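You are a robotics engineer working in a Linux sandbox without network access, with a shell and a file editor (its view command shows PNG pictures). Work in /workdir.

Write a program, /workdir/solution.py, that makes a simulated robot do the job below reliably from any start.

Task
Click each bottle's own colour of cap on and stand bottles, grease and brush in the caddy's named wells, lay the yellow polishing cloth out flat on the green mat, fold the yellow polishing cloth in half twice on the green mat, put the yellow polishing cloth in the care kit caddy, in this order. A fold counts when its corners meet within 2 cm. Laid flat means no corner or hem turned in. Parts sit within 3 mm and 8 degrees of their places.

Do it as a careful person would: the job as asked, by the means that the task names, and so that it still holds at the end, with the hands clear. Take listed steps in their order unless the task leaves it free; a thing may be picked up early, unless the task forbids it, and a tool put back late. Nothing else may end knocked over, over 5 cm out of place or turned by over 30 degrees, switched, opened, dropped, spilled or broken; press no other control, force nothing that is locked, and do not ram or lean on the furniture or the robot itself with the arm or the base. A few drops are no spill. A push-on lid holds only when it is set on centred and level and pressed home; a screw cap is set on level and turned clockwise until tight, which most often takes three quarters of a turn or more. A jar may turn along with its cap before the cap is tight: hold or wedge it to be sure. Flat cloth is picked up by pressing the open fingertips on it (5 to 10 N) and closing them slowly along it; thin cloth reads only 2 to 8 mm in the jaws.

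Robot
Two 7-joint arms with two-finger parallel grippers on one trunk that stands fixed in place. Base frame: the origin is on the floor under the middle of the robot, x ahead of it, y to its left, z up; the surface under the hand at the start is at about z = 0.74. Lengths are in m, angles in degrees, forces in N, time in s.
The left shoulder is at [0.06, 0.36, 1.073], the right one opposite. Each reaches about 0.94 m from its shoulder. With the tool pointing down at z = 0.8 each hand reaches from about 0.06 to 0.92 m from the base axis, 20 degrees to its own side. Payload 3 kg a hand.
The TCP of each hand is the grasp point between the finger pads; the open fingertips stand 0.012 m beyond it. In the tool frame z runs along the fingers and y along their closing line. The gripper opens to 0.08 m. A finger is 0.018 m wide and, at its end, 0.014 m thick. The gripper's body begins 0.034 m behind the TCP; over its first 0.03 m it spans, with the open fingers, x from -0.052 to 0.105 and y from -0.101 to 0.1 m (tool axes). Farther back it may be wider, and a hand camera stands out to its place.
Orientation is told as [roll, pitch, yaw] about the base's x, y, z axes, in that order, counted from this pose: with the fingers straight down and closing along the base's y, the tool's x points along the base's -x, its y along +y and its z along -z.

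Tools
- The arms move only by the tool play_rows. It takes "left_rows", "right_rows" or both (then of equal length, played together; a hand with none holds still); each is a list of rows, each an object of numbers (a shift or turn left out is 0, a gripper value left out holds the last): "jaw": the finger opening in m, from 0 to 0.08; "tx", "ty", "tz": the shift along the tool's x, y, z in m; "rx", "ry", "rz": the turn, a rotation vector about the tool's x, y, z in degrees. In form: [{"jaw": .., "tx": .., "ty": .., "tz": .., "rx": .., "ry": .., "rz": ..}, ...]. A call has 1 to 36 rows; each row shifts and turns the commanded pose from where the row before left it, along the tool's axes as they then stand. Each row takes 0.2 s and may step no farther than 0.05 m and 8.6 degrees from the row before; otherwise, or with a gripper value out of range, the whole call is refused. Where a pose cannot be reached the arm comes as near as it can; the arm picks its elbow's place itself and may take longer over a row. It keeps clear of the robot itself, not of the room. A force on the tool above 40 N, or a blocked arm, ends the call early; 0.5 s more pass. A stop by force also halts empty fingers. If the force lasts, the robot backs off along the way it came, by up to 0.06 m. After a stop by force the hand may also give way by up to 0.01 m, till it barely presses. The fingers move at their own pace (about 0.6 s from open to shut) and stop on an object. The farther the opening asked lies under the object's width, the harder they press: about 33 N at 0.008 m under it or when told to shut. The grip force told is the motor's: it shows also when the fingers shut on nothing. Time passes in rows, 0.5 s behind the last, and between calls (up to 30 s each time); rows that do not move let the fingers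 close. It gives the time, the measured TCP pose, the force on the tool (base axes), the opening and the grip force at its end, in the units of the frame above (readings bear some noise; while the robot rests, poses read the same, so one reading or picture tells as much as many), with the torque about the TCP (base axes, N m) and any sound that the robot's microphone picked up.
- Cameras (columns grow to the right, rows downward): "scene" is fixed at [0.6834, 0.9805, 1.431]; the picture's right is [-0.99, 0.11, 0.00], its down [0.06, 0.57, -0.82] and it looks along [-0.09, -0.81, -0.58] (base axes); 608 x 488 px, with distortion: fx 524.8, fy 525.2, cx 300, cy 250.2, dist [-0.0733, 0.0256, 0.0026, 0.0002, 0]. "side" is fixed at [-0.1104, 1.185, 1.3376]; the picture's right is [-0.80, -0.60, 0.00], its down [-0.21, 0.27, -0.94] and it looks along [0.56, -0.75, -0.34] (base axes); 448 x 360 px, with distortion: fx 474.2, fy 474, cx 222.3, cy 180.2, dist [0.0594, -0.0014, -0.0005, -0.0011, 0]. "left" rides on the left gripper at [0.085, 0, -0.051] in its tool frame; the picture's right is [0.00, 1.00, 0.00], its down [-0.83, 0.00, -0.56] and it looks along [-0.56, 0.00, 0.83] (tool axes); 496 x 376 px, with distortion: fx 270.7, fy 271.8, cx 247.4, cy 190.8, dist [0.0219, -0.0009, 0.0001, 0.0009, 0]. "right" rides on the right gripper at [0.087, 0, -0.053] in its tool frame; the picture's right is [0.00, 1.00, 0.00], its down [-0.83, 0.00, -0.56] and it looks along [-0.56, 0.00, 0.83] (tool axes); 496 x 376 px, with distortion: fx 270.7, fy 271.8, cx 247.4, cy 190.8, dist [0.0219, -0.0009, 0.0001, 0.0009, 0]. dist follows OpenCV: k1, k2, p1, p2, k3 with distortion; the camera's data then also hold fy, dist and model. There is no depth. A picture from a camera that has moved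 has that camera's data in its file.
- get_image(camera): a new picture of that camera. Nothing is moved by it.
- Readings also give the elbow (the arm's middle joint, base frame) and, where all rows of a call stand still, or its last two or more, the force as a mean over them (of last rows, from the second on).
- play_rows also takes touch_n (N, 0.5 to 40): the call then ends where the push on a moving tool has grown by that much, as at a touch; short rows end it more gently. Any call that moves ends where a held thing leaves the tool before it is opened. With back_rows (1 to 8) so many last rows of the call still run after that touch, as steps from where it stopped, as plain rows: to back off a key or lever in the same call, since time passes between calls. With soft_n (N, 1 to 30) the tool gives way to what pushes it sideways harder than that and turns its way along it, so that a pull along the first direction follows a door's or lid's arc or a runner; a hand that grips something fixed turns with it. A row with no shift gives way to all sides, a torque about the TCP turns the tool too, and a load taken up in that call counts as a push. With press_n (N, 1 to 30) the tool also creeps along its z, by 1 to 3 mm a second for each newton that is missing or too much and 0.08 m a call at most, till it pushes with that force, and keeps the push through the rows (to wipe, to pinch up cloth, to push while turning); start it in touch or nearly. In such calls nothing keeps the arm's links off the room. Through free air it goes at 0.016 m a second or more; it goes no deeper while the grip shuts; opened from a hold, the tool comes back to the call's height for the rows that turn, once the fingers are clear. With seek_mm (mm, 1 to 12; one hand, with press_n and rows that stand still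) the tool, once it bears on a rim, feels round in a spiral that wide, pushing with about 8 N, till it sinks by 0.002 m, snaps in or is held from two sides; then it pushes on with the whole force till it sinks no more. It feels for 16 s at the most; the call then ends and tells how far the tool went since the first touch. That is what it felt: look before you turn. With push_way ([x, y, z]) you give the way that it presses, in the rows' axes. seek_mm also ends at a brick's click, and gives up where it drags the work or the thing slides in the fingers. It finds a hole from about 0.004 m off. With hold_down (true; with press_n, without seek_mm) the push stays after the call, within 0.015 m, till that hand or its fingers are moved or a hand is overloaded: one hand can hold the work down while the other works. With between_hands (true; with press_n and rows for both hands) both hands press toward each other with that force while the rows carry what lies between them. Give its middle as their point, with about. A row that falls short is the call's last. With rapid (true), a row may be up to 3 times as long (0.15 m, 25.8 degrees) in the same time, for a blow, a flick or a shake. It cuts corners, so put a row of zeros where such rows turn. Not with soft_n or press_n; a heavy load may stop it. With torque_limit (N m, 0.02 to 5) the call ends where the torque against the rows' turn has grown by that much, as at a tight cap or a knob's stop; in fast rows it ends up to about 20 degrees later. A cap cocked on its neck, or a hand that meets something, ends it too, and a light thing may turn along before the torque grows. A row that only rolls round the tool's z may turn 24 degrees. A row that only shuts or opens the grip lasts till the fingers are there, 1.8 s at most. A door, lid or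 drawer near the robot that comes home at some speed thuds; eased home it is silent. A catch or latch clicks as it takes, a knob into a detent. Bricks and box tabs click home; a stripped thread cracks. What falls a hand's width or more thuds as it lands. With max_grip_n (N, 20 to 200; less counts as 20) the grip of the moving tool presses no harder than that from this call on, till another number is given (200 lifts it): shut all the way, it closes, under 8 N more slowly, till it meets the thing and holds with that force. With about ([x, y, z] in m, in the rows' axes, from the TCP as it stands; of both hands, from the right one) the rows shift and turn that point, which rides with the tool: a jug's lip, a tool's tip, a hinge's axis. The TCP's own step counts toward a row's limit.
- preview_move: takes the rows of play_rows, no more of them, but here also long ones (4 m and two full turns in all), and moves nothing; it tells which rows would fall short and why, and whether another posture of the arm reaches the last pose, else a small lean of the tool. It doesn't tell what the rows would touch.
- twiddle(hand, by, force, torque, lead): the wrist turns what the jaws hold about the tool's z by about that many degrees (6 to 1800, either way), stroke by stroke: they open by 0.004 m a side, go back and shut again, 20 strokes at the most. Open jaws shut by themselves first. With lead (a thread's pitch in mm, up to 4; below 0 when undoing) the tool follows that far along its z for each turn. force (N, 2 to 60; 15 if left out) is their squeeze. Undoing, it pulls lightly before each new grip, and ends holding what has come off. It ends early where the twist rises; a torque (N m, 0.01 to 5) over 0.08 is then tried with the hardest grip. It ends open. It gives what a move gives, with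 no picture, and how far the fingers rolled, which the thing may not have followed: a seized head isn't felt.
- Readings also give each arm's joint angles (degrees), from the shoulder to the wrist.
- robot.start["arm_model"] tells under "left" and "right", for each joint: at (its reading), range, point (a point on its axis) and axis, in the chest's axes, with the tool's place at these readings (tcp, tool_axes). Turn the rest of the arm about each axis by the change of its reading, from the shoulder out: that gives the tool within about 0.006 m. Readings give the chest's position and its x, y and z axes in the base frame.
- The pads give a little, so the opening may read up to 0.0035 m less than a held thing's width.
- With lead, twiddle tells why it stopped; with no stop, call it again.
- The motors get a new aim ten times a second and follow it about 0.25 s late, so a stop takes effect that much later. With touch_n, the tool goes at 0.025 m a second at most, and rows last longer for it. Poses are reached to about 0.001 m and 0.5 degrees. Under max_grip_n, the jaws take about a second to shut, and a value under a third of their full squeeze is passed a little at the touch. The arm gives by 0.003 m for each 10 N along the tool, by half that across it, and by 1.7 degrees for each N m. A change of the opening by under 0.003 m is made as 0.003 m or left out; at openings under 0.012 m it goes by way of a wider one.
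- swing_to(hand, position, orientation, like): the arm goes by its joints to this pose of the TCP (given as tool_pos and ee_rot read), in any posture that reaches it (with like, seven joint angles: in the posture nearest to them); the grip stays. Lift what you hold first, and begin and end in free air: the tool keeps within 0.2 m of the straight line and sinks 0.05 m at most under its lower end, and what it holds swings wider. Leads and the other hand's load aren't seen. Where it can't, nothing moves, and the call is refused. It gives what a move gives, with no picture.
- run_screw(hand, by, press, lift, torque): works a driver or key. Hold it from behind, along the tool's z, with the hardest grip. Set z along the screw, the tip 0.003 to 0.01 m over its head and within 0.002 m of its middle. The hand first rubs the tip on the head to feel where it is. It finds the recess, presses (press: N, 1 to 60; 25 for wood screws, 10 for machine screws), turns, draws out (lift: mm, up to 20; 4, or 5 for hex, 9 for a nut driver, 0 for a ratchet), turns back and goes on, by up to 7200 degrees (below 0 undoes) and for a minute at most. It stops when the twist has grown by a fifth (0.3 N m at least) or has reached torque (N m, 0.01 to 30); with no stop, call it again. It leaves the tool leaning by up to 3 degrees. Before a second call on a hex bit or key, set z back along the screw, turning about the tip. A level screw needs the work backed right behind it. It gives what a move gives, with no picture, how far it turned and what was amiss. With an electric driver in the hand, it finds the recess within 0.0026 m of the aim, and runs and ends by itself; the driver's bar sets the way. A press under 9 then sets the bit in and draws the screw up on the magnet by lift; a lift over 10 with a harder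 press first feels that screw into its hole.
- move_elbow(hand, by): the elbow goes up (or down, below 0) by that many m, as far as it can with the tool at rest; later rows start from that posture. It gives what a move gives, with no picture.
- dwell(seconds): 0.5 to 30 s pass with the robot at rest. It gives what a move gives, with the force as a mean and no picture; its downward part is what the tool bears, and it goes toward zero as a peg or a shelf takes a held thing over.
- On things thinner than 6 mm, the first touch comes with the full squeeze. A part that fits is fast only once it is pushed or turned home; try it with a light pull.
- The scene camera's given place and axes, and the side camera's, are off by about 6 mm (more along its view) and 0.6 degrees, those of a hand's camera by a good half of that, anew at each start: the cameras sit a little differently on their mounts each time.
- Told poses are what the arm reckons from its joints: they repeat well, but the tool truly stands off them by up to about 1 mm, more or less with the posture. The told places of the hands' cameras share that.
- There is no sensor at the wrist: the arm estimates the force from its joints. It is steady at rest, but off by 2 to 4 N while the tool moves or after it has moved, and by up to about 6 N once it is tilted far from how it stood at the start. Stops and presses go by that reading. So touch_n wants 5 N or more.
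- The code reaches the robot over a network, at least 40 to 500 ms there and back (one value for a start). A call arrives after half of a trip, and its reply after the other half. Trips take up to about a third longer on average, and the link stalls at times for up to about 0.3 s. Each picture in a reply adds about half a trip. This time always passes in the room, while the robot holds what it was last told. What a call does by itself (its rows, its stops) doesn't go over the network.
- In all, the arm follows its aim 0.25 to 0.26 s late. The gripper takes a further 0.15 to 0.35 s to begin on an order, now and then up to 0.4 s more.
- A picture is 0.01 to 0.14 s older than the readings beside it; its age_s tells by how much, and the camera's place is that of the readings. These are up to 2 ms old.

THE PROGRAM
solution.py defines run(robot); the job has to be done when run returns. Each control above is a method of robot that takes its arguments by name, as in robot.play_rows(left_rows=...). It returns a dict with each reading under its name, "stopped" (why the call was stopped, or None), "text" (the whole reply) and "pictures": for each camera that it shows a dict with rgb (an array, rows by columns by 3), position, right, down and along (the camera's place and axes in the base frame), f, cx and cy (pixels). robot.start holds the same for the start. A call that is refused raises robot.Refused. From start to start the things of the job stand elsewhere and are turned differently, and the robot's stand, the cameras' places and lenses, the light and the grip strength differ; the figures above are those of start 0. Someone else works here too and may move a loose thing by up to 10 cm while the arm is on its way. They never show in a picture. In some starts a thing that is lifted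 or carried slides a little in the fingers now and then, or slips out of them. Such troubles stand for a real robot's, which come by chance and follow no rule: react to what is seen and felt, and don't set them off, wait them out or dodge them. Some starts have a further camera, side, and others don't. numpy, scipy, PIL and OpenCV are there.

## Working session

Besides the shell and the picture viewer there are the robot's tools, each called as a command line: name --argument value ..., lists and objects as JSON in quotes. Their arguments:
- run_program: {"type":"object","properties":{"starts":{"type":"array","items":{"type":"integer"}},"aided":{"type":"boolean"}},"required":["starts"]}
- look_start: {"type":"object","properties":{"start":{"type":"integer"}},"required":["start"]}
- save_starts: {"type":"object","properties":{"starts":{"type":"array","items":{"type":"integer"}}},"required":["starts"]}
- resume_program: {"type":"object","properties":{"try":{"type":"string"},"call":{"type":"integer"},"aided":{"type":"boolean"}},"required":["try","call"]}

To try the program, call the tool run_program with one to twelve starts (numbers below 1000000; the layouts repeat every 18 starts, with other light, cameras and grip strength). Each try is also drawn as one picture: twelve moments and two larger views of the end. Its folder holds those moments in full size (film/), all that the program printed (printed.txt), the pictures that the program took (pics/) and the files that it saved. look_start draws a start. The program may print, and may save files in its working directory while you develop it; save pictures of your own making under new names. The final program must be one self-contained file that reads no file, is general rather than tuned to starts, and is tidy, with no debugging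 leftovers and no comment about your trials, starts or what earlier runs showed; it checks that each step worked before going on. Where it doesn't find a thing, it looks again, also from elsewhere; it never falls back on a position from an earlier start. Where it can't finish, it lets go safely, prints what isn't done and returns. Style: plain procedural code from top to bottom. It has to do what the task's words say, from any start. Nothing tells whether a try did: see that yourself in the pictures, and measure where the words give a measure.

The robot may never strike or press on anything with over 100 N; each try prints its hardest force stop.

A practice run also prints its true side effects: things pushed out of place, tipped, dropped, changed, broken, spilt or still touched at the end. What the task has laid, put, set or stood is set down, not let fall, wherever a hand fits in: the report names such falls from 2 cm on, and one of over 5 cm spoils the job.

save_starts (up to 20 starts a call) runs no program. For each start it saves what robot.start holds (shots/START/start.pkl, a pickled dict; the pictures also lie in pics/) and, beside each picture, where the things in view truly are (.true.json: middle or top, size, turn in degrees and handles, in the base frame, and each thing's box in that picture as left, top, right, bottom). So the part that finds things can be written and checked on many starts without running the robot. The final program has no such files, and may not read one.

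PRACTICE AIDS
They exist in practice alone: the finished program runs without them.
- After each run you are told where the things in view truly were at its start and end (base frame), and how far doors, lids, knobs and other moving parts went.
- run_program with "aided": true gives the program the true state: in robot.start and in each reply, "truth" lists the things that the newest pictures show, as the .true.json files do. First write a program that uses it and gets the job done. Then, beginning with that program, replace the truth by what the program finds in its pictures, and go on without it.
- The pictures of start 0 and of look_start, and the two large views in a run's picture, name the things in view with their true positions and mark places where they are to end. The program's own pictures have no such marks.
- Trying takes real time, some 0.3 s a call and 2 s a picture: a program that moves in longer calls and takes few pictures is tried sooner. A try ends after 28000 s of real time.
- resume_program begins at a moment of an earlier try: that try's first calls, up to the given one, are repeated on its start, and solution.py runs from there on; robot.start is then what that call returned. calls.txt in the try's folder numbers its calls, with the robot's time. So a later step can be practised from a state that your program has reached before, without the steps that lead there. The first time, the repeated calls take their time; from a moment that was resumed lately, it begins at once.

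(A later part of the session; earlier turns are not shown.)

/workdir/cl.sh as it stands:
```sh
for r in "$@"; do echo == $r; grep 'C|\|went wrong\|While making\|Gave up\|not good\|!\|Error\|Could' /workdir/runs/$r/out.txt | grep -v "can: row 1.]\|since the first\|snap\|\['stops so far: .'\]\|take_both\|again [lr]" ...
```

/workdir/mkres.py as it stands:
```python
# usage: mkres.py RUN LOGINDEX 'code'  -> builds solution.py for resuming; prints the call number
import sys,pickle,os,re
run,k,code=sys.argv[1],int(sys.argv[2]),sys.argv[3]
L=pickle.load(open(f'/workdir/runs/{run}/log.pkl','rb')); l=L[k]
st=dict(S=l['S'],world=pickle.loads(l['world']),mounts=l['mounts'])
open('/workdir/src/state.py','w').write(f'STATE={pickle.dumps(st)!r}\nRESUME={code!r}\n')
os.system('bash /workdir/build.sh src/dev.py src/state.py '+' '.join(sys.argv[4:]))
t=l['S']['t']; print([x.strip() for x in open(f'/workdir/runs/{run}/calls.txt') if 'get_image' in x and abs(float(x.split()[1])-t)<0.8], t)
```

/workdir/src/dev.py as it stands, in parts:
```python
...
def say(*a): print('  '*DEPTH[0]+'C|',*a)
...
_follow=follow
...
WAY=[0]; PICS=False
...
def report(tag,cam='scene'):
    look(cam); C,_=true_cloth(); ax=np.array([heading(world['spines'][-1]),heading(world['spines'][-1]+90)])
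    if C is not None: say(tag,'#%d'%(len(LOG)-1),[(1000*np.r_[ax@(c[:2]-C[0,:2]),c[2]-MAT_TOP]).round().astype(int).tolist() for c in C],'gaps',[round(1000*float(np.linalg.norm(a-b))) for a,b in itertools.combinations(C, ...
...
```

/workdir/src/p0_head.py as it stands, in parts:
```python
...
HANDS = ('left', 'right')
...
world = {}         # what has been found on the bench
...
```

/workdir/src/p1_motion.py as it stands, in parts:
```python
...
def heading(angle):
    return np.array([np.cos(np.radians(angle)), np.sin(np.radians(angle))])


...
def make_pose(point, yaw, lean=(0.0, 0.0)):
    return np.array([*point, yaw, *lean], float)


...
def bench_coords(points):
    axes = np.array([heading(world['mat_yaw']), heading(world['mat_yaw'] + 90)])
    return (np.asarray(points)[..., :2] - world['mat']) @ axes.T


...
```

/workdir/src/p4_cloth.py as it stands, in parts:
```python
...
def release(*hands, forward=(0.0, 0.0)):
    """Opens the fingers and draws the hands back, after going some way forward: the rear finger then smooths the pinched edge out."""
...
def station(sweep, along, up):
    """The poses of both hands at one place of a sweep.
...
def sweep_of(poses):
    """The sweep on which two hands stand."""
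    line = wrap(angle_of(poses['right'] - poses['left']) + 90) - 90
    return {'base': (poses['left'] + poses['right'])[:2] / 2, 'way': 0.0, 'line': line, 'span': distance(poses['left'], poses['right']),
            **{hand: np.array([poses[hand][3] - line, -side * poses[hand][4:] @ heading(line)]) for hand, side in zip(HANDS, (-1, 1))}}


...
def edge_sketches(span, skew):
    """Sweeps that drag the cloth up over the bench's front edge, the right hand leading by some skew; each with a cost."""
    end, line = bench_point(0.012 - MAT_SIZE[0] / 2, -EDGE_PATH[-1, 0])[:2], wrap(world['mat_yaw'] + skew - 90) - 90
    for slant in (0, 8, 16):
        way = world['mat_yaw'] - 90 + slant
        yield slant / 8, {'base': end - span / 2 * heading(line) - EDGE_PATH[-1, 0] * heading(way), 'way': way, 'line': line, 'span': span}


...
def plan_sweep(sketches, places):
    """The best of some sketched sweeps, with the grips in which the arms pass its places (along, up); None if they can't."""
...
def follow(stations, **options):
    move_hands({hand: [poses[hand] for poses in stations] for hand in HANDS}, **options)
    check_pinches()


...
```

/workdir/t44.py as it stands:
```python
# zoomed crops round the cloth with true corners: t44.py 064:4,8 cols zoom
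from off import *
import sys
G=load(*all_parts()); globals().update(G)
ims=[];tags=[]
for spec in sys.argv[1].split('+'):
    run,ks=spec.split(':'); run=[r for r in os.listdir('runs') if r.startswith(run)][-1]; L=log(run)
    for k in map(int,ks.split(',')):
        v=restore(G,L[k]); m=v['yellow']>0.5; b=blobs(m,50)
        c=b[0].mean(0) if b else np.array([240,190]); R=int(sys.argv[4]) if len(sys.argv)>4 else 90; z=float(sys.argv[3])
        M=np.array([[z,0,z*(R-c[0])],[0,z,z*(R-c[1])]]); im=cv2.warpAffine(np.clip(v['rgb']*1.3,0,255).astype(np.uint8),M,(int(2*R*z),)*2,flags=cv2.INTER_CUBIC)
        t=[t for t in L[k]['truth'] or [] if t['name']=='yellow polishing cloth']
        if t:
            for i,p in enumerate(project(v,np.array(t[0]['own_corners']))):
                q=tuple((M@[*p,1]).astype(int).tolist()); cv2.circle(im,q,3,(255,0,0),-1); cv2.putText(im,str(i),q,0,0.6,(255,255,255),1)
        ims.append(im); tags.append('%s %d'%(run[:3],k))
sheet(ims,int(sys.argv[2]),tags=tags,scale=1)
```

View /workdir/v/a.png

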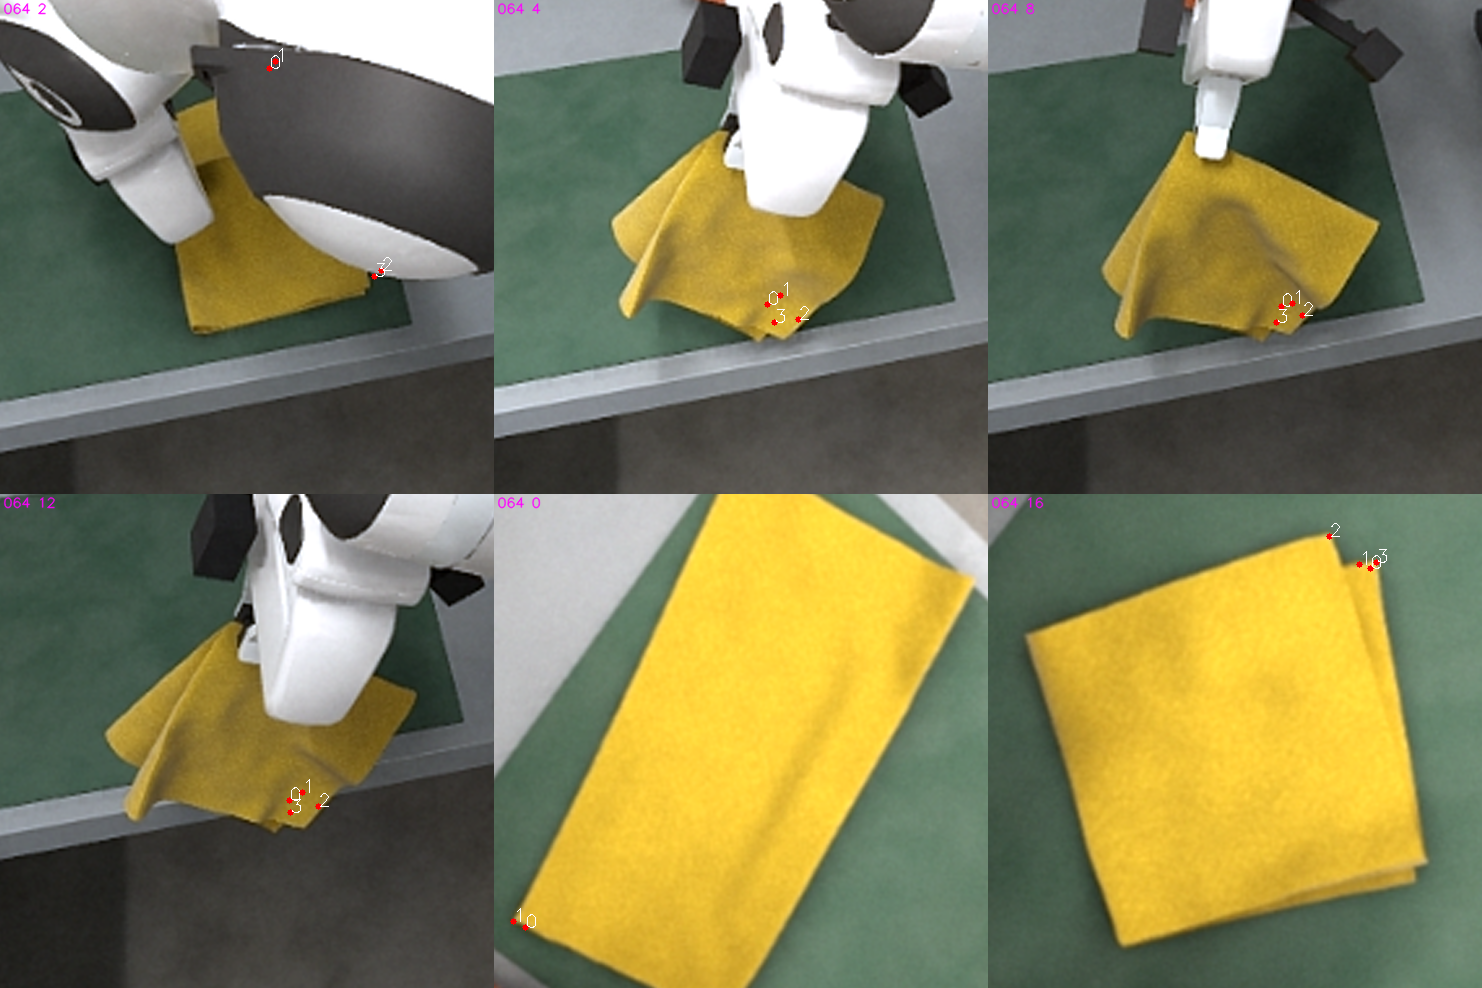

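```bash
cd /workdir && python3 mkres.py 055_start19 13 'O=lambda t:[(-0.16,0.2,0,t),(-0.1,0.16,0,t),(-0.02,0.125,0,t),(0.11,0.03,0,t)]
diamond([("open",O(0)),("open",O(18)),("open",O(-12))],18,0)' src/exp7.py
```

```text
['266 513.1 s get_image'] 513.0
```

resume_program --try "055_start19" --call 266 --aided true

```text
start 19: the program ran to its end; ended at 578 s after 37 calls; force stops 0; side effects: none; picture: runs/065_start19/film.png
truly, at the start (base frame, m): oil bottle middle [0.608, 0.11, 0.784], turned -133.0 degrees; wash bottle middle [0.654, 0.0, 0.789], turned 94.0 degrees; grease tub middle [0.544, 0.149, 0.759], turned -122.0 degrees; chain brush middle [0.477, 0.229, 0.758], turned -60.0 degrees; bottle cap middle [0.408, 0.288, 0.75], turned -146.0 degrees; bottle cap middle [0.438, 0.323, 0.75], turned 42.0 degrees; yellow polishing cloth middle [0.632, -0.114, 0.755], its own corners [[0.617, -0.138, 0.741], [0.556, -0.068, 0.741], [0.617, -0.172, 0.759], [0.7, -0.228, 0.741]], 28% lying open; green mat top [0.709, 0.38, 0.742], turned 135.0 degrees; care kit caddy top [0.377, 0.121, 0.744], turned -135.0 degrees; care kit caddy middle [0.408, 0.09, 0.751], turned -135.0 degrees; orange t-shirt middle [0.799, 0.089, 0.762], its own corners (two of the hem, then the upper outer ends) [[0.818, 0.141, 0.743], [0.8, 0.082, 0.742], [0.732, 0.11, 0.741], [0.911, 0.039, 0.741]], the middle of its top edge [0.792, 0.032, 0.742], 22% lying open
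truly, at the end (base frame, m): oil bottle middle [0.523, 0.07, 0.788], turned -131.0 degrees; wash bottle middle [0.493, 0.04, 0.793], turned 109.0 degrees; grease tub middle [0.461, 0.006, 0.763], turned -164.0 degrees; chain brush middle [0.429, -0.026, 0.762], turned -134.0 degrees; bottle cap middle [0.523, 0.07, 0.826], turned -171.0 degrees; bottle cap middle [0.493, 0.04, 0.836], turned 56.0 degrees; yellow polishing cloth middle [0.668, 0.281, 0.746], its own corners [[0.594, 0.335, 0.746], [0.628, 0.309, 0.743], [0.58, 0.318, 0.745], [0.59, 0.335, 0.748]], 28% lying open; green mat top [0.709, 0.38, 0.742], turned 135.0 degrees; care kit caddy top [0.377, 0.121, 0.744], turned -135.0 degrees; orange t-shirt middle [0.799, 0.089, 0.762], its own corners (two of the hem, then the upper outer ends) [[0.818, 0.141, 0.743], [0.8, 0.082, 0.742], [0.732, 0.11, 0.741], [0.911, 0.039, 0.741]], the middle of its top edge [0.792, 0.032, 0.742], 22% lying open; care kit caddy middle [0.408, 0.09, 0.751], turned -135.0 degrees; folded orange t-shirt middle [0.94, 0.648, 0.792], turned -135.0 degrees
```

```bash
cd /workdir && W=260 bash cl.sh 065_start19; python3 t44.py 065:4,8,12,16 4 2 95
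```

```text
== 065_start19
see #0 t515 open 0.51 area 0.54 286x143 gaps [10, 274, 277, 271, 275, 7]
pinch #2 l w4.8 
path open [(-0.16, 0.2, 0, 0), (-0.1, 0.16, 0, 0), (-0.02, 0.125, 0, 0), (0.11, 0.03, 0, 0)]
hang #4 w 4.8 [[23, -38, -178], [38, -47, -173], [4, -53, -171], [4, -42, -178]] max gap 35
down #6 w 4.8 [[-154, -48, -24], [-114, -42, -29], [-155, -67, -23], [-159, -49, -21]] max gap 49
path open [(-0.16, 0.2, 0, 18), (-0.1, 0.16, 0, 18), (-0.02, 0.125, 0, 18), (0.11, 0.03, 0, 18)]
hang #8 w 4.8 [[-9, -60, -165], [9, -30, -141], [-16, -70, -158], [-22, -67, -163]] max gap 53
down #10 w 4.8 [[-149, -54, -24], [-102, -37, -29], [-148, -73, -29], [-156, -60, -24]] max gap 59
path open [(-0.16, 0.2, 0, -12), (-0.1, 0.16, 0, -12), (-0.02, 0.125, 0, -12), (0.11, 0.03, 0, -12)]
hang #12 w 4.8 [[-22, -23, -178], [20, -11, -157], [-23, -37, -175], [-30, -23, -179]] max gap 55
down #14 w 4.8 [[-159, -23, -26], [-117, -17, -29], [-158, -45, -28], [-162, -26, -24]] max gap 50
folded #15 [[0, 0, 4], [42, 6, 1], [2, -22, 3], [-3, -3, 6]] gaps [43, 22, 4, 49, 46, 20]
see #16 t578 open 0.28 area 0.29 154x150 gaps [43, 22, 4, 49, 46, 20]
```

View /workdir/v/a.png

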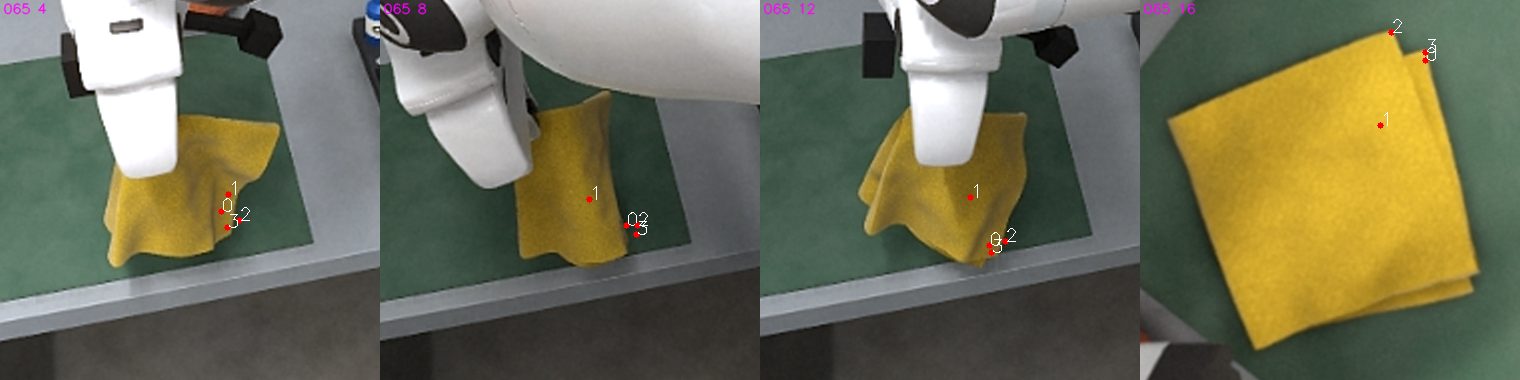

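```bash
cd /workdir && cat > src/exp6.py <<'E'

def rolled(poses, way, roll):
    return {h: make_pose(p[:3], p[3], p[4:] - roll * heading(way)) for h, p in poses.items()}
def lay_folded(sweep):
    WAY[0]=sweep['way']; st=lambda p:rolled(station(sweep,*p[:2]),sweep['way'],p[2])
    say('sweep',bench_coords(sweep['base']).round(3),sweep['way']-world['mat_yaw'],sweep['line']-world['mat_yaw'])
    _follow([st((0,0.06,0))],step=0.012); here=0
    for k,path in enumerate(XPATHS):
        say('path',path)
        _follow([st((here-0.06,0.165,0))],step=0.025)
        if path[0][0]<-0.2:
            now=sweep_of(aims); now['span']=sweep['span']; sweep=plan_sweep(edge_sketches(now['span'],0.0),np.array(path)[:,:2]); WAY[0]=sweep['way']
            goal={**sweep,'base':sweep['base']+path[0][0]*heading(sweep['way']),'way':0.0}
            _follow([station({key: now[key] + share * (goal[key] - now[key]) for key in now}, 0.0, path[0][1]) for share in (0.25,0.5,0.75,1.0)], step=0.025)
        follow([st(path[0])],step=0.025,rest=3)
        follow([st(p) for p in path[1:]],step=0.01); here=path[-1][0]
    release(*HANDS, forward=0.025 * heading(sweep['way']))
    world['cloth'], world['spines'] = sweep['base'], world['spines'] + [sweep['way']]
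    report('folded')
E
python3 mkres.py 054_start19 53 'globals()["XPATHS"]=[[(-0.15,0.155,0),(-0.1,0.13,0),(-0.03,0.11,0),(0.07,0.025,0)],[(-0.15,0.155,30),(-0.1,0.125,30),(-0.03,0.1,30),(0.05,0.04,20)],[(-0.21,0.17,0),(-0.21,0.06,0),(-0.17,0.035,0),(0.04,0.02,0)]]
fold(see_cloth())
E=[(-0.225,0.21,0,-35),(-0.225,0.07,0,-35),(-0.17,0.04,0,-35),(0.06,0.03,0,-25)]
diamond([("edge",E)],18,-35)' src/exp6.py src/exp7.py
```

```text
['223 435.8 s get_image'] 435.7
```

resume_program --try "054_start19" --call 223 --aided true

```text
start 19: the program ran to its end; ended at 566 s after 68 calls; force stops 0; side effects: none; picture: runs/066_start19/film.png
truly, at the start (base frame, m): oil bottle middle [0.608, 0.11, 0.784], turned -133.0 degrees; wash bottle middle [0.654, 0.0, 0.789], turned 94.0 degrees; grease tub middle [0.544, 0.149, 0.759], turned -122.0 degrees; chain brush middle [0.477, 0.229, 0.758], turned -60.0 degrees; bottle cap middle [0.408, 0.288, 0.75], turned -146.0 degrees; bottle cap middle [0.438, 0.323, 0.75], turned 42.0 degrees; yellow polishing cloth middle [0.632, -0.114, 0.755], its own corners [[0.617, -0.138, 0.741], [0.556, -0.068, 0.741], [0.617, -0.172, 0.759], [0.7, -0.228, 0.741]], 28% lying open; green mat top [0.709, 0.38, 0.742], turned 135.0 degrees; care kit caddy top [0.377, 0.121, 0.744], turned -135.0 degrees; care kit caddy middle [0.408, 0.09, 0.751], turned -135.0 degrees; orange t-shirt middle [0.799, 0.089, 0.762], its own corners (two of the hem, then the upper outer ends) [[0.818, 0.141, 0.743], [0.8, 0.082, 0.742], [0.732, 0.11, 0.741], [0.911, 0.039, 0.741]], the middle of its top edge [0.792, 0.032, 0.742], 22% lying open
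truly, at the end (base frame, m): oil bottle middle [0.524, 0.07, 0.788], turned -131.0 degrees; wash bottle middle [0.493, 0.04, 0.793], turned 109.0 degrees; grease tub middle [0.461, 0.006, 0.763], turned -164.0 degrees; chain brush middle [0.429, -0.026, 0.762], turned -134.0 degrees; bottle cap middle [0.524, 0.07, 0.826], turned -171.0 degrees; bottle cap middle [0.493, 0.04, 0.836], turned 56.0 degrees; yellow polishing cloth middle [0.645, 0.314, 0.746], its own corners [[0.593, 0.387, 0.743], [0.584, 0.386, 0.745], [0.586, 0.385, 0.749], [0.59, 0.391, 0.75]], 27% lying open; green mat top [0.709, 0.38, 0.742], turned 135.0 degrees; care kit caddy top [0.377, 0.121, 0.744], turned -135.0 degrees; orange t-shirt middle [0.799, 0.089, 0.762], its own corners (two of the hem, then the upper outer ends) [[0.818, 0.141, 0.743], [0.8, 0.082, 0.742], [0.732, 0.11, 0.741], [0.911, 0.039, 0.741]], the middle of its top edge [0.792, 0.032, 0.742], 22% lying open; care kit caddy middle [0.408, 0.09, 0.751], turned -135.0 degrees; folded orange t-shirt middle [0.94, 0.648, 0.792], turned -135.0 degrees
```

```bash
cd /workdir && W=260 bash cl.sh 066_start19
```

```text
== 066_start19
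see #1 t440 open 1.00 area 1.05 281x280 sides [273 276 276 272] off [3, 2, 1, 2] z [5 4 1 8] FLAT
pinch #4 l w2.6  r w2.6 
sweep [-0.077 -0.015] -272.46469515327664 -182.46469515327664
path [(-0.15, 0.155, 0), (-0.1, 0.13, 0), (-0.03, 0.11, 0), (0.07, 0.025, 0)]
hang #5 w [2.6, 2.6] [[-2, -141, -136], [-8, -141, -137], [1, 134, -136], [14, 136, -135]]
down #6 w [2.6, 2.6] [[-115, -140, -24], [-124, -137, -18], [-117, 136, -23], [-110, 139, -24]]
path [(-0.15, 0.155, 30), (-0.1, 0.125, 30), (-0.03, 0.1, 30), (0.05, 0.04, 20)]
hang #7 w [2.6, 2.6] [[-8, -142, -135], [-11, -142, -129], [-14, 134, -130], [-6, 134, -135]]
down #8 w [2.6, 2.6] [[-121, -138, -39], [-122, -137, -30], [-116, 137, -38], [-115, 139, -39]]
path [(-0.21, 0.17, 0), (-0.21, 0.06, 0), (-0.17, 0.035, 0), (0.04, 0.02, 0)]
sweep span 0.257 base [-0.08  0.  ] way -90 line -180 L[0 0] R[180  24] gap 0.031
hang #9 w [2.6, 2.6] [[6, 140, -135], [11, 138, -137], [2, -135, -126], [-26, -128, -126]]
down #10 w [2.6, 2.6] [[-125, 144, -16], [-119, 144, -19], [-118, -134, -19], [-123, -135, -18]]
folded #11 [[0, 0, 4], [4, 0, 1], [4, -278, 1], [-1, -279, 2]] gaps [5, 278, 279, 278, 279, 5]
see #12 t517 open 0.49 area 0.54 283x145 gaps [5, 278, 279, 278, 279, 5]
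pinch #14 l w4.1 
path edge [(-0.225, 0.21, 0, -35), (-0.225, 0.07, 0, -35), (-0.17, 0.04, 0, -35), (0.06, 0.03, 0, -25)]
hang #16 w 3.7 [[8, -13, -185], [4, -27, -187], [0, -28, -184], [-3, -18, -187]] max gap 17
down #18 w 3.7 [[-154, 14, -29], [-160, 6, -27], [-158, 7, -23], [-159, 14, -23]] max gap 9
folded #19 [[0, 0, 1], [-6, -7, 3], [-4, -6, 7], [-5, 1, 8]] gaps [9, 9, 9, 5, 9, 7]
see #20 t566 open 0.27 area 0.28 147x146 gaps [9, 9, 9, 5, 9, 7]
```

```bash
cd /workdir && cat dry.py t22.py off.py; grep -n "def look_at" -A32 src/p3_parts.py; grep -n "def clutter" -A22 src/p3_parts.py; grep -n "def note_heaps" -A22 src/p3_parts.py; grep -n "def recover" -A32 src/p3_parts.py; grep -n "def back_off" -A14 src/p3_parts.py
```

```text
# kinematic dry run
from off import *
G=load(*all_parts()); globals().update(G)
def setup(s):
    st=pickle.load(open(f'shots/{s}/start.pkl','rb')); readings.update(st); world.clear(); T=start_truth(s)+start_truth(s+18)
    world.update(shoulders={hand: np.array(st['arm_model'][hand]['point'][0]) for hand in HANDS},parts={}, held={}, pinched=set(), leading=[], spines=[], **{'by hem':False}, capped={'oil':1,'wash':1}, stowed=set(WELLS))
    G['measured_pose']=measured_pose; G['measured']=measured; G['width']=width; aims.update({hand: measured_pose(hand) for hand in HANDS}); mounts.clear(); G['hiding']=hiding
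    class R: start=st
    G['robot']=R; find_bench()
    for c in('left','right'): note_heaps(prepared(st['pictures'][c],c))
    t=[t for t in T if t['name']=='care kit caddy' and 'centre' in t][0]; world['caddy']=np.r_[t['centre'][:2],t['yaw']+180]
    t=[t for t in T if t['name']=='green mat'][0]; world['mat']=np.array(t['top'][:2]); world['mat_yaw']=t['yaw']-90
    for n in WELLS: world['parts'][n]=well_place(n)
    world['heaps']['yellow'][:]=0
    G.update(measured=lambda h:(aims[h][:3],tool_axes(aims[h])),width=lambda h:0.0035,hiding=lambda v,*a:v); return T
STRETCH=[0.24]; VERB=[0]
def fake_move(paths,step=0.04,turn=7.0,jaw=None,rest=0,**o):
    import traceback
    pts=clutter('yellow','orange'); now=dict(aims); worst=[1,1,0]
    if o.get('touch_n')==5 and len(world['pinched'])==2 and len(paths)==1:
        h=list(paths)[0]; g=paths[h][-1]; p=aims[OTHER[h]][:2]+STRETCH[0]*unit((g-aims[OTHER[h]])[:2]); paths={h:[make_pose(at_height(p,g[2]),g[3],g[4:])]}
    elif o.get('touch_n')==5:
        paths={h:[make_pose(at_height(p[-1],max(p[-1][2],0.756)),p[-1][3],p[-1][4:])] for h,p in paths.items()}
    for wp in zip(*paths.values()):
        for f in np.linspace(0,1,8)[1:]:
            P=dict(now); P.update({h:now[h]+f*(g-now[h]) for h,g in zip(paths,wp)})
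            worst[0]=min(worst[0],arms_gap(P))
            for h in paths:
                worst[1]=min(worst[1],room_gap(P[h],0.03,pts),1 if wrist_clears(h,P[h],pts) else -1)
                worst[2]=max(worst[2],np.linalg.norm(wrist_of(h,P[h][:3],tool_axes(P[h]))-shoulder(h))-REACH)
        now.update(zip(paths,wp))
    aims.update(now); who=[f.name for f in traceback.extract_stack()[-5:-1] if f.name not in('move','<module>')]
    if worst[0]<0.012 or worst[1]<0.002 or worst[2]>0.006 or VERB[0]: print('    ',who[-2:],list(paths),'arms %.3f room %.3f over %.3f'%tuple(worst), *( [show(h) for h in paths] ))
    return 'touch_n' in o
def show(h): p=aims[h]; return '%s(%.3f,%.3f,%.3f y%.0f l%.0f)'%(h[0],*bench_coords(p),p[2],p[3]-world['mat_yaw'],np.linalg.norm(p[4:]))
def polygon(uv):
    P=np.array([bench_point(*p)[:2] for p in uv]); out=np.concatenate([np.linspace(a,b,max(2,round(distance(a,b)/0.002)),endpoint=False) for a,b in zip(P,np.roll(P,-1,0))])
    return {'outline':out,'whole':True,'area':cv2.contourArea(P.astype(np.float32)),'corners':find_corners(out,np.ones(len(out),bool)),'middle':P.mean(0)}
CL=[None]
G.update(move_hands=fake_move,set_jaws=lambda *a,**k:None,width=lambda h:0.002,raise_elbow=lambda h:None,look=lambda h:{'at':aims[h][:3]},spot_again=lambda v,c,e:c['at'],find_cloth=lambda v:CL[0],note_heaps=lambda v:None,hiding=lambda v,*a:v,
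         miss=lambda h,p:np.abs(aims[h]-p).max(),measured=lambda h:(aims[h][:3],tool_axes(aims[h])))
STANDS={'A':4,'B':1,'C':7,'D':8,'E':13}

def fake_call(control,**a):
    if a.get('press_n'):
        for h in HANDS:
            if h+'_rows' in a: aims[h]=shifted(aims[h],*0.01*tool_axes(aims[h])[:,2])
    return {'stopped':None}
_mp=G['measured_pose']
def arm(): G.update(call=fake_call,measured_pose=lambda h:aims[h],search=lambda *a:None)
from dry import *
import sys
def sw(s): return 'base %s way %.0f line %.0f span %.3f L%s R%s'%(bench_coords(s['base']).round(3),s['way']-world['mat_yaw'],s['line']-world['mat_yaw'],s['span'],s['left'],s['right'])
_ps=G['plan_sweep']; LAST=[None]
def ps(*a,**k):
    t=time.time(); r=_ps(*a,**k)
    if r is None: print('     no plan'); return r
    LAST[0]=r; print('     plan',sw(r),'gap %.3f'%min(arms_gap(station(r,*p)) for p in a[1]),'lean',[round(max(np.linalg.norm(station(r,*p)[h][4:]) for p in a[1])) for h in HANDS],'%.1fs'%(time.time()-t)); return r
G['plan_sweep']=ps
_p=G['pinch']
def pn(*a): _p(*a); print('     pinch',[show(h) for h in a[0]])
G['pinch']=pn
_lo=G['lay_folded']
def lo(s): LAST[0]=s; _lo(s); print('     fold',sw(LAST[0]),'gap %.3f'%min(arms_gap(station(s,*p)) for p in FOLD_PATH),show('left'),show('right'))
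G['lay_folded']=lo
def rect(s,a,b,w):
    P=[bench_coords(s['base']+x*heading(s['way'])+y*heading(s['way']+90)) for x,y in((a,-w),(b,-w),(b,w),(a,w))]; world['cloth']=bench_point(*np.mean(P,0))[:2]; return polygon(P)
def ccw(P):
    P=np.array(P); return P if cv2.contourArea(P.astype(np.float32),True)>0 else P[::-1]
_rel=G['release']; HELD={}
def rel(*h,**k): HELD.update({x:bench_coords(aims[x]) for x in h}); _rel(*h,**k)
G['release']=rel
for n in sys.argv[1]:
    setup(STANDS[n]); arm(); print('==',n); t0=time.time()
    try:
        world['cloth']=bench_point(-0.42,-0.3)[:2]
        CL[0]=polygon([(-0.424,-0.441),(-0.36,-0.36),(-0.369,-0.22),(-0.414,-0.199),(-0.479,-0.278)])
        cloth_step(); print('  laid',show('left'),show('right'),list(world['pinched']))
        a=bench_coords(aims['right']); d=unit(bench_coords(world['cloth'])-a); e=np.array([-d[1],d[0]])
        CL[0]=polygon(ccw([a,a+0.26*d-0.105*e,a+0.365*d,a+0.26*d+0.105*e])); cloth_step(); print('  side',show('left'),show('right'),list(world['pinched']))
        a,b=HELD['right'],HELD['left']; w=-heading(LAST[0]['way']-world['mat_yaw']); x=unit(b-a); sg=np.sign(x[0]*w[1]-x[1]*w[0]); x=heading(angle_of(x)-20*sg); y=heading(angle_of(x)+90*sg)
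        CL[0]=polygon(ccw([a,a+0.272*x+0.1*y,a+0.272*(x+y),a+0.272*y])); cloth_step(); print('  hem',world['by hem'])
        CL[0]=rect(LAST[0],-0.137,0.137,0.137); print('  relay',lay_by_hem(see_cloth()))
        CL[0]=rect(LAST[0],-0.137,0.137,0.137); print('  fold1',lies_flat(CL[0])); cloth_step()
        CL[0]=rect(LAST[0],-0.07,0.07,0.14); print('  turn'); cloth_step(); print('    ',show(strong_hand()))
        if len(world['spines'])==1: CL[0]=rect(LAST[0],-0.14,0.14,0.07); print('  fold2'); cloth_step()
        CL[0]=rect(LAST[0],-0.07,0.075,0.07); print('  stow',world['spines']); cloth_step(); print('    ',show(strong_hand()))
    except Trouble as e: print('  TROUBLE',e)
    print('  time',round(time.time()-t0,1))
import pickle,json,glob,numpy as np,cv2,time,os
def load(*parts):
    src=''.join(open(f'/workdir/src/{p}.py').read() for p in parts); g={}; exec(compile(src,'sol','exec'),g); return g
def all_parts(): return [os.path.basename(f)[:-3] for f in sorted(glob.glob('/workdir/src/p[0-9]_*.py'))]
def start_truth(s):
    T={}
    for f in glob.glob(f'/workdir/shots/{s}/pics/*.true.json'):
        d=json.load(open(f)); d=d['things'] if 'things' in d else list(d.values())[0]
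        for t in d: T[(t['name'],tuple(t.get('centre',t.get('top'))))]=t
    return list(T.values())
def restore(G,l):
    G['readings'].update(l['S']); w=G['world']; w.clear(); w.update(pickle.loads(l['world'])); G['mounts'].clear(); G['mounts'].update(l['mounts']); G['aims'].update(l['aims'])
    if 'mat' in w: w['heap_grid']=G['make_grid'](G['bench_point'](-0.1,-0.15),w['mat_yaw'],0.5,0.36,0.01)
    p=dict(l['pic']); p['rgb']=cv2.imdecode(p['rgb'],1); return G['prepared'](p,l['cam'])
def log(run): return pickle.load(open(f'/workdir/runs/{run}/log.pkl','rb'))
def sheet(ims,cols,out='/workdir/v/a.png',scale=1.0,tags=None):
    ims=[np.clip(i,0,255).astype(np.uint8) for i in ims]; ims=[np.dstack([i]*3) if i.ndim==2 else i.copy() for i in ims]
    ims=[cv2.resize(i,None,fx=scale,fy=scale,interpolation=cv2.INTER_AREA) for i in ims]
    h=max(i.shape[0] for i in ims); w=max(i.shape[1] for i in ims); W=np.zeros((h*((len(ims)+cols-1)//cols),w*cols,3),np.uint8)
    for k,i in enumerate(ims):
        if tags: cv2.putText(i,str(tags[k]),(3,13),0,0.45,(255,0,255),1,cv2.LINE_AA)
        W[h*(k//cols):h*(k//cols)+i.shape[0],w*(k%cols):w*(k%cols)+i.shape[1]]=i
    cv2.imwrite(out,W[...,::-1])
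16:def look_at(target, span, hands=HANDS, **choices):
17-    """Takes a picture of a point with the hand that does it most easily."""
18-    options = [(option, hand) for hand in hands for option in [viewpoint(hand, target, span, **choices)] if option]
19-    if not options:
20-        raise Trouble('no camera can be brought over that place')
21-    (_, pose), hand = min(options, key=lambda option: option[0][0])
22-    travel(hand, pose, CARRY_Z if hand in world['held'] else TRAVEL_Z, jaw=None if hand in world['held'] else 0.08)
23-    return look(hand)
24-
25-
26-def note_heaps(view):
27-    """Keeps a height map of the crumpled fabric on the bench."""
28-    free, *colours = from_above(view, world['heap_grid'], TABLE + 0.02, 'free', *world['heaps'])
29-    seen = (free > 0.5) & (np.linalg.norm(world['heap_grid'] - view['at'][:2], axis=2) < 1.2 * (view['at'][2] - TABLE))
30-    for heights, colour in zip(world['heaps'].values(), colours):
31-        mask = cv2.morphologyEx((colour > 0.5).astype(np.uint8), cv2.MORPH_CLOSE, disc(2))
32-        mask = cv2.morphologyEx(mask, cv2.MORPH_OPEN, disc(1))
33-        heights[seen] = np.minimum(0.012 * cv2.distanceTransform(mask, cv2.DIST_L2, 3), 0.065)[seen]
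34-
35-
36-def note_things(view, wanted=None):
37-    """Takes in where a view shows the caddy and the loose parts. Gives the names of those seen."""
38-    seen = set()
39-    if view['camera'] in world['held']:
40-        view = hiding(view, skin(*held_part(view['camera'])), 8)
41-    found = find_caddy(view, view_middle(view), min(view['at'][2] - TABLE, 0.33))
42-    if found:
43-        world['caddy'] = found[0]
44-        world['parts'].update({name: well_place(name) for name in world['stowed']})
45-        seen.add('caddy')
46-    for name in PARTS:
47-        gone = name in world['stowed'] or name in [held[0] for held in world['held'].values()]
48-        if not gone and not world['capped'].get(name.removesuffix(' cap') if name.endswith(' cap') else None):
93:def clutter(*but):
94-    """Points on everything that stands on the bench, but for the named parts and heaps."""
95-    local = make_grid(np.zeros(2), 0, *CADDY_SIZE / 2, 0.009).reshape(-1, 2)
96-    local = local[np.abs(local - TRAY).max(axis=1) > 0.083]
97-    points = [np.column_stack([caddy_points(world['caddy'], local), np.full(len(local), CADDY_TOP)])]
98-    points += [skin(name, *place) for name, place in world['parts'].items() if name not in but]
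99-    points += [np.dstack([world['heap_grid'], TABLE + heights])[heights > 0]
100-               for colour, heights in world['heaps'].items() if colour not in but]
101-    return np.concatenate(points)
102-
103-
104-# ---------------------------------------------------------------- handling the parts
105-
106-def well_place(name):
107-    return at_height(caddy_points(world['caddy'], WELLS[name]), CADDY_FLOOR), world['caddy'][2] + 90
108-
109-
110-def seat_place(bottle):
111-    return world['parts'][bottle][0] + [0, 0, PARTS[bottle]['seat']], 0.0
112-
113-
114-def grip_height(name):
115-    """How far above its foot a part is gripped: a capped bottle by its cap, an open one under its shoulder."""
26:def note_heaps(view):
27-    """Keeps a height map of the crumpled fabric on the bench."""
28-    free, *colours = from_above(view, world['heap_grid'], TABLE + 0.02, 'free', *world['heaps'])
29-    seen = (free > 0.5) & (np.linalg.norm(world['heap_grid'] - view['at'][:2], axis=2) < 1.2 * (view['at'][2] - TABLE))
30-    for heights, colour in zip(world['heaps'].values(), colours):
31-        mask = cv2.morphologyEx((colour > 0.5).astype(np.uint8), cv2.MORPH_CLOSE, disc(2))
32-        mask = cv2.morphologyEx(mask, cv2.MORPH_OPEN, disc(1))
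33-        heights[seen] = np.minimum(0.012 * cv2.distanceTransform(mask, cv2.DIST_L2, 3), 0.065)[seen]
34-
35-
36-def note_things(view, wanted=None):
37-    """Takes in where a view shows the caddy and the loose parts. Gives the names of those seen."""
38-    seen = set()
39-    if view['camera'] in world['held']:
40-        view = hiding(view, skin(*held_part(view['camera'])), 8)
41-    found = find_caddy(view, view_middle(view), min(view['at'][2] - TABLE, 0.33))
42-    if found:
43-        world['caddy'] = found[0]
44-        world['parts'].update({name: well_place(name) for name in world['stowed']})
45-        seen.add('caddy')
46-    for name in PARTS:
47-        gone = name in world['stowed'] or name in [held[0] for held in world['held'].values()]
48-        if not gone and not world['capped'].get(name.removesuffix(' cap') if name.endswith(' cap') else None):
318:def recover():
319-    """After a mishap: sets down what is held, and brings the empty hands up."""
320-    aims.update({hand: measured_pose(hand) for hand in HANDS})
321-    put_cloth_down()
322-    for hand in HANDS:
323-        if hand in world['held']:
324-            set_jaws([hand], 0.0)
325-        if hand in world['held'] and width(hand) > 0.008:
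326-            world['held'][hand] = (*world['held'][hand][:2], width(hand), world['held'][hand][3])
327-            set_down(hand, [hand])
328-        world['held'].pop(hand, None)
329-        if aims[hand][2] < TRAVEL_Z - 0.03:
330-            set_jaws([hand], min(width(hand) + 0.015, 0.08))
331-            move(hand, lifted(hand, aims[hand], TRAVEL_Z), step=0.02)
309:def back_off():
310-    """Parts the hands a little and raises them, the left one first, in case the arms hinder each other."""
311-    for hand in HANDS:
312-        try:
313-            move(hand, lifted(hand, shifted(aims[hand], *0.03 * unit((shoulder(hand) - shoulder(OTHER[hand]))[:2])), aims[hand][2] + 0.04), step=0.015)
314-        except Trouble as trouble:
315-            print(f'The {hand} arm could not back off: {trouble}.')
316-
317-
318-def recover():
319-    """After a mishap: sets down what is held, and brings the empty hands up."""
320-    aims.update({hand: measured_pose(hand) for hand in HANDS})
321-    put_cloth_down()
322-    for hand in HANDS:
323-        if hand in world['held']:
```

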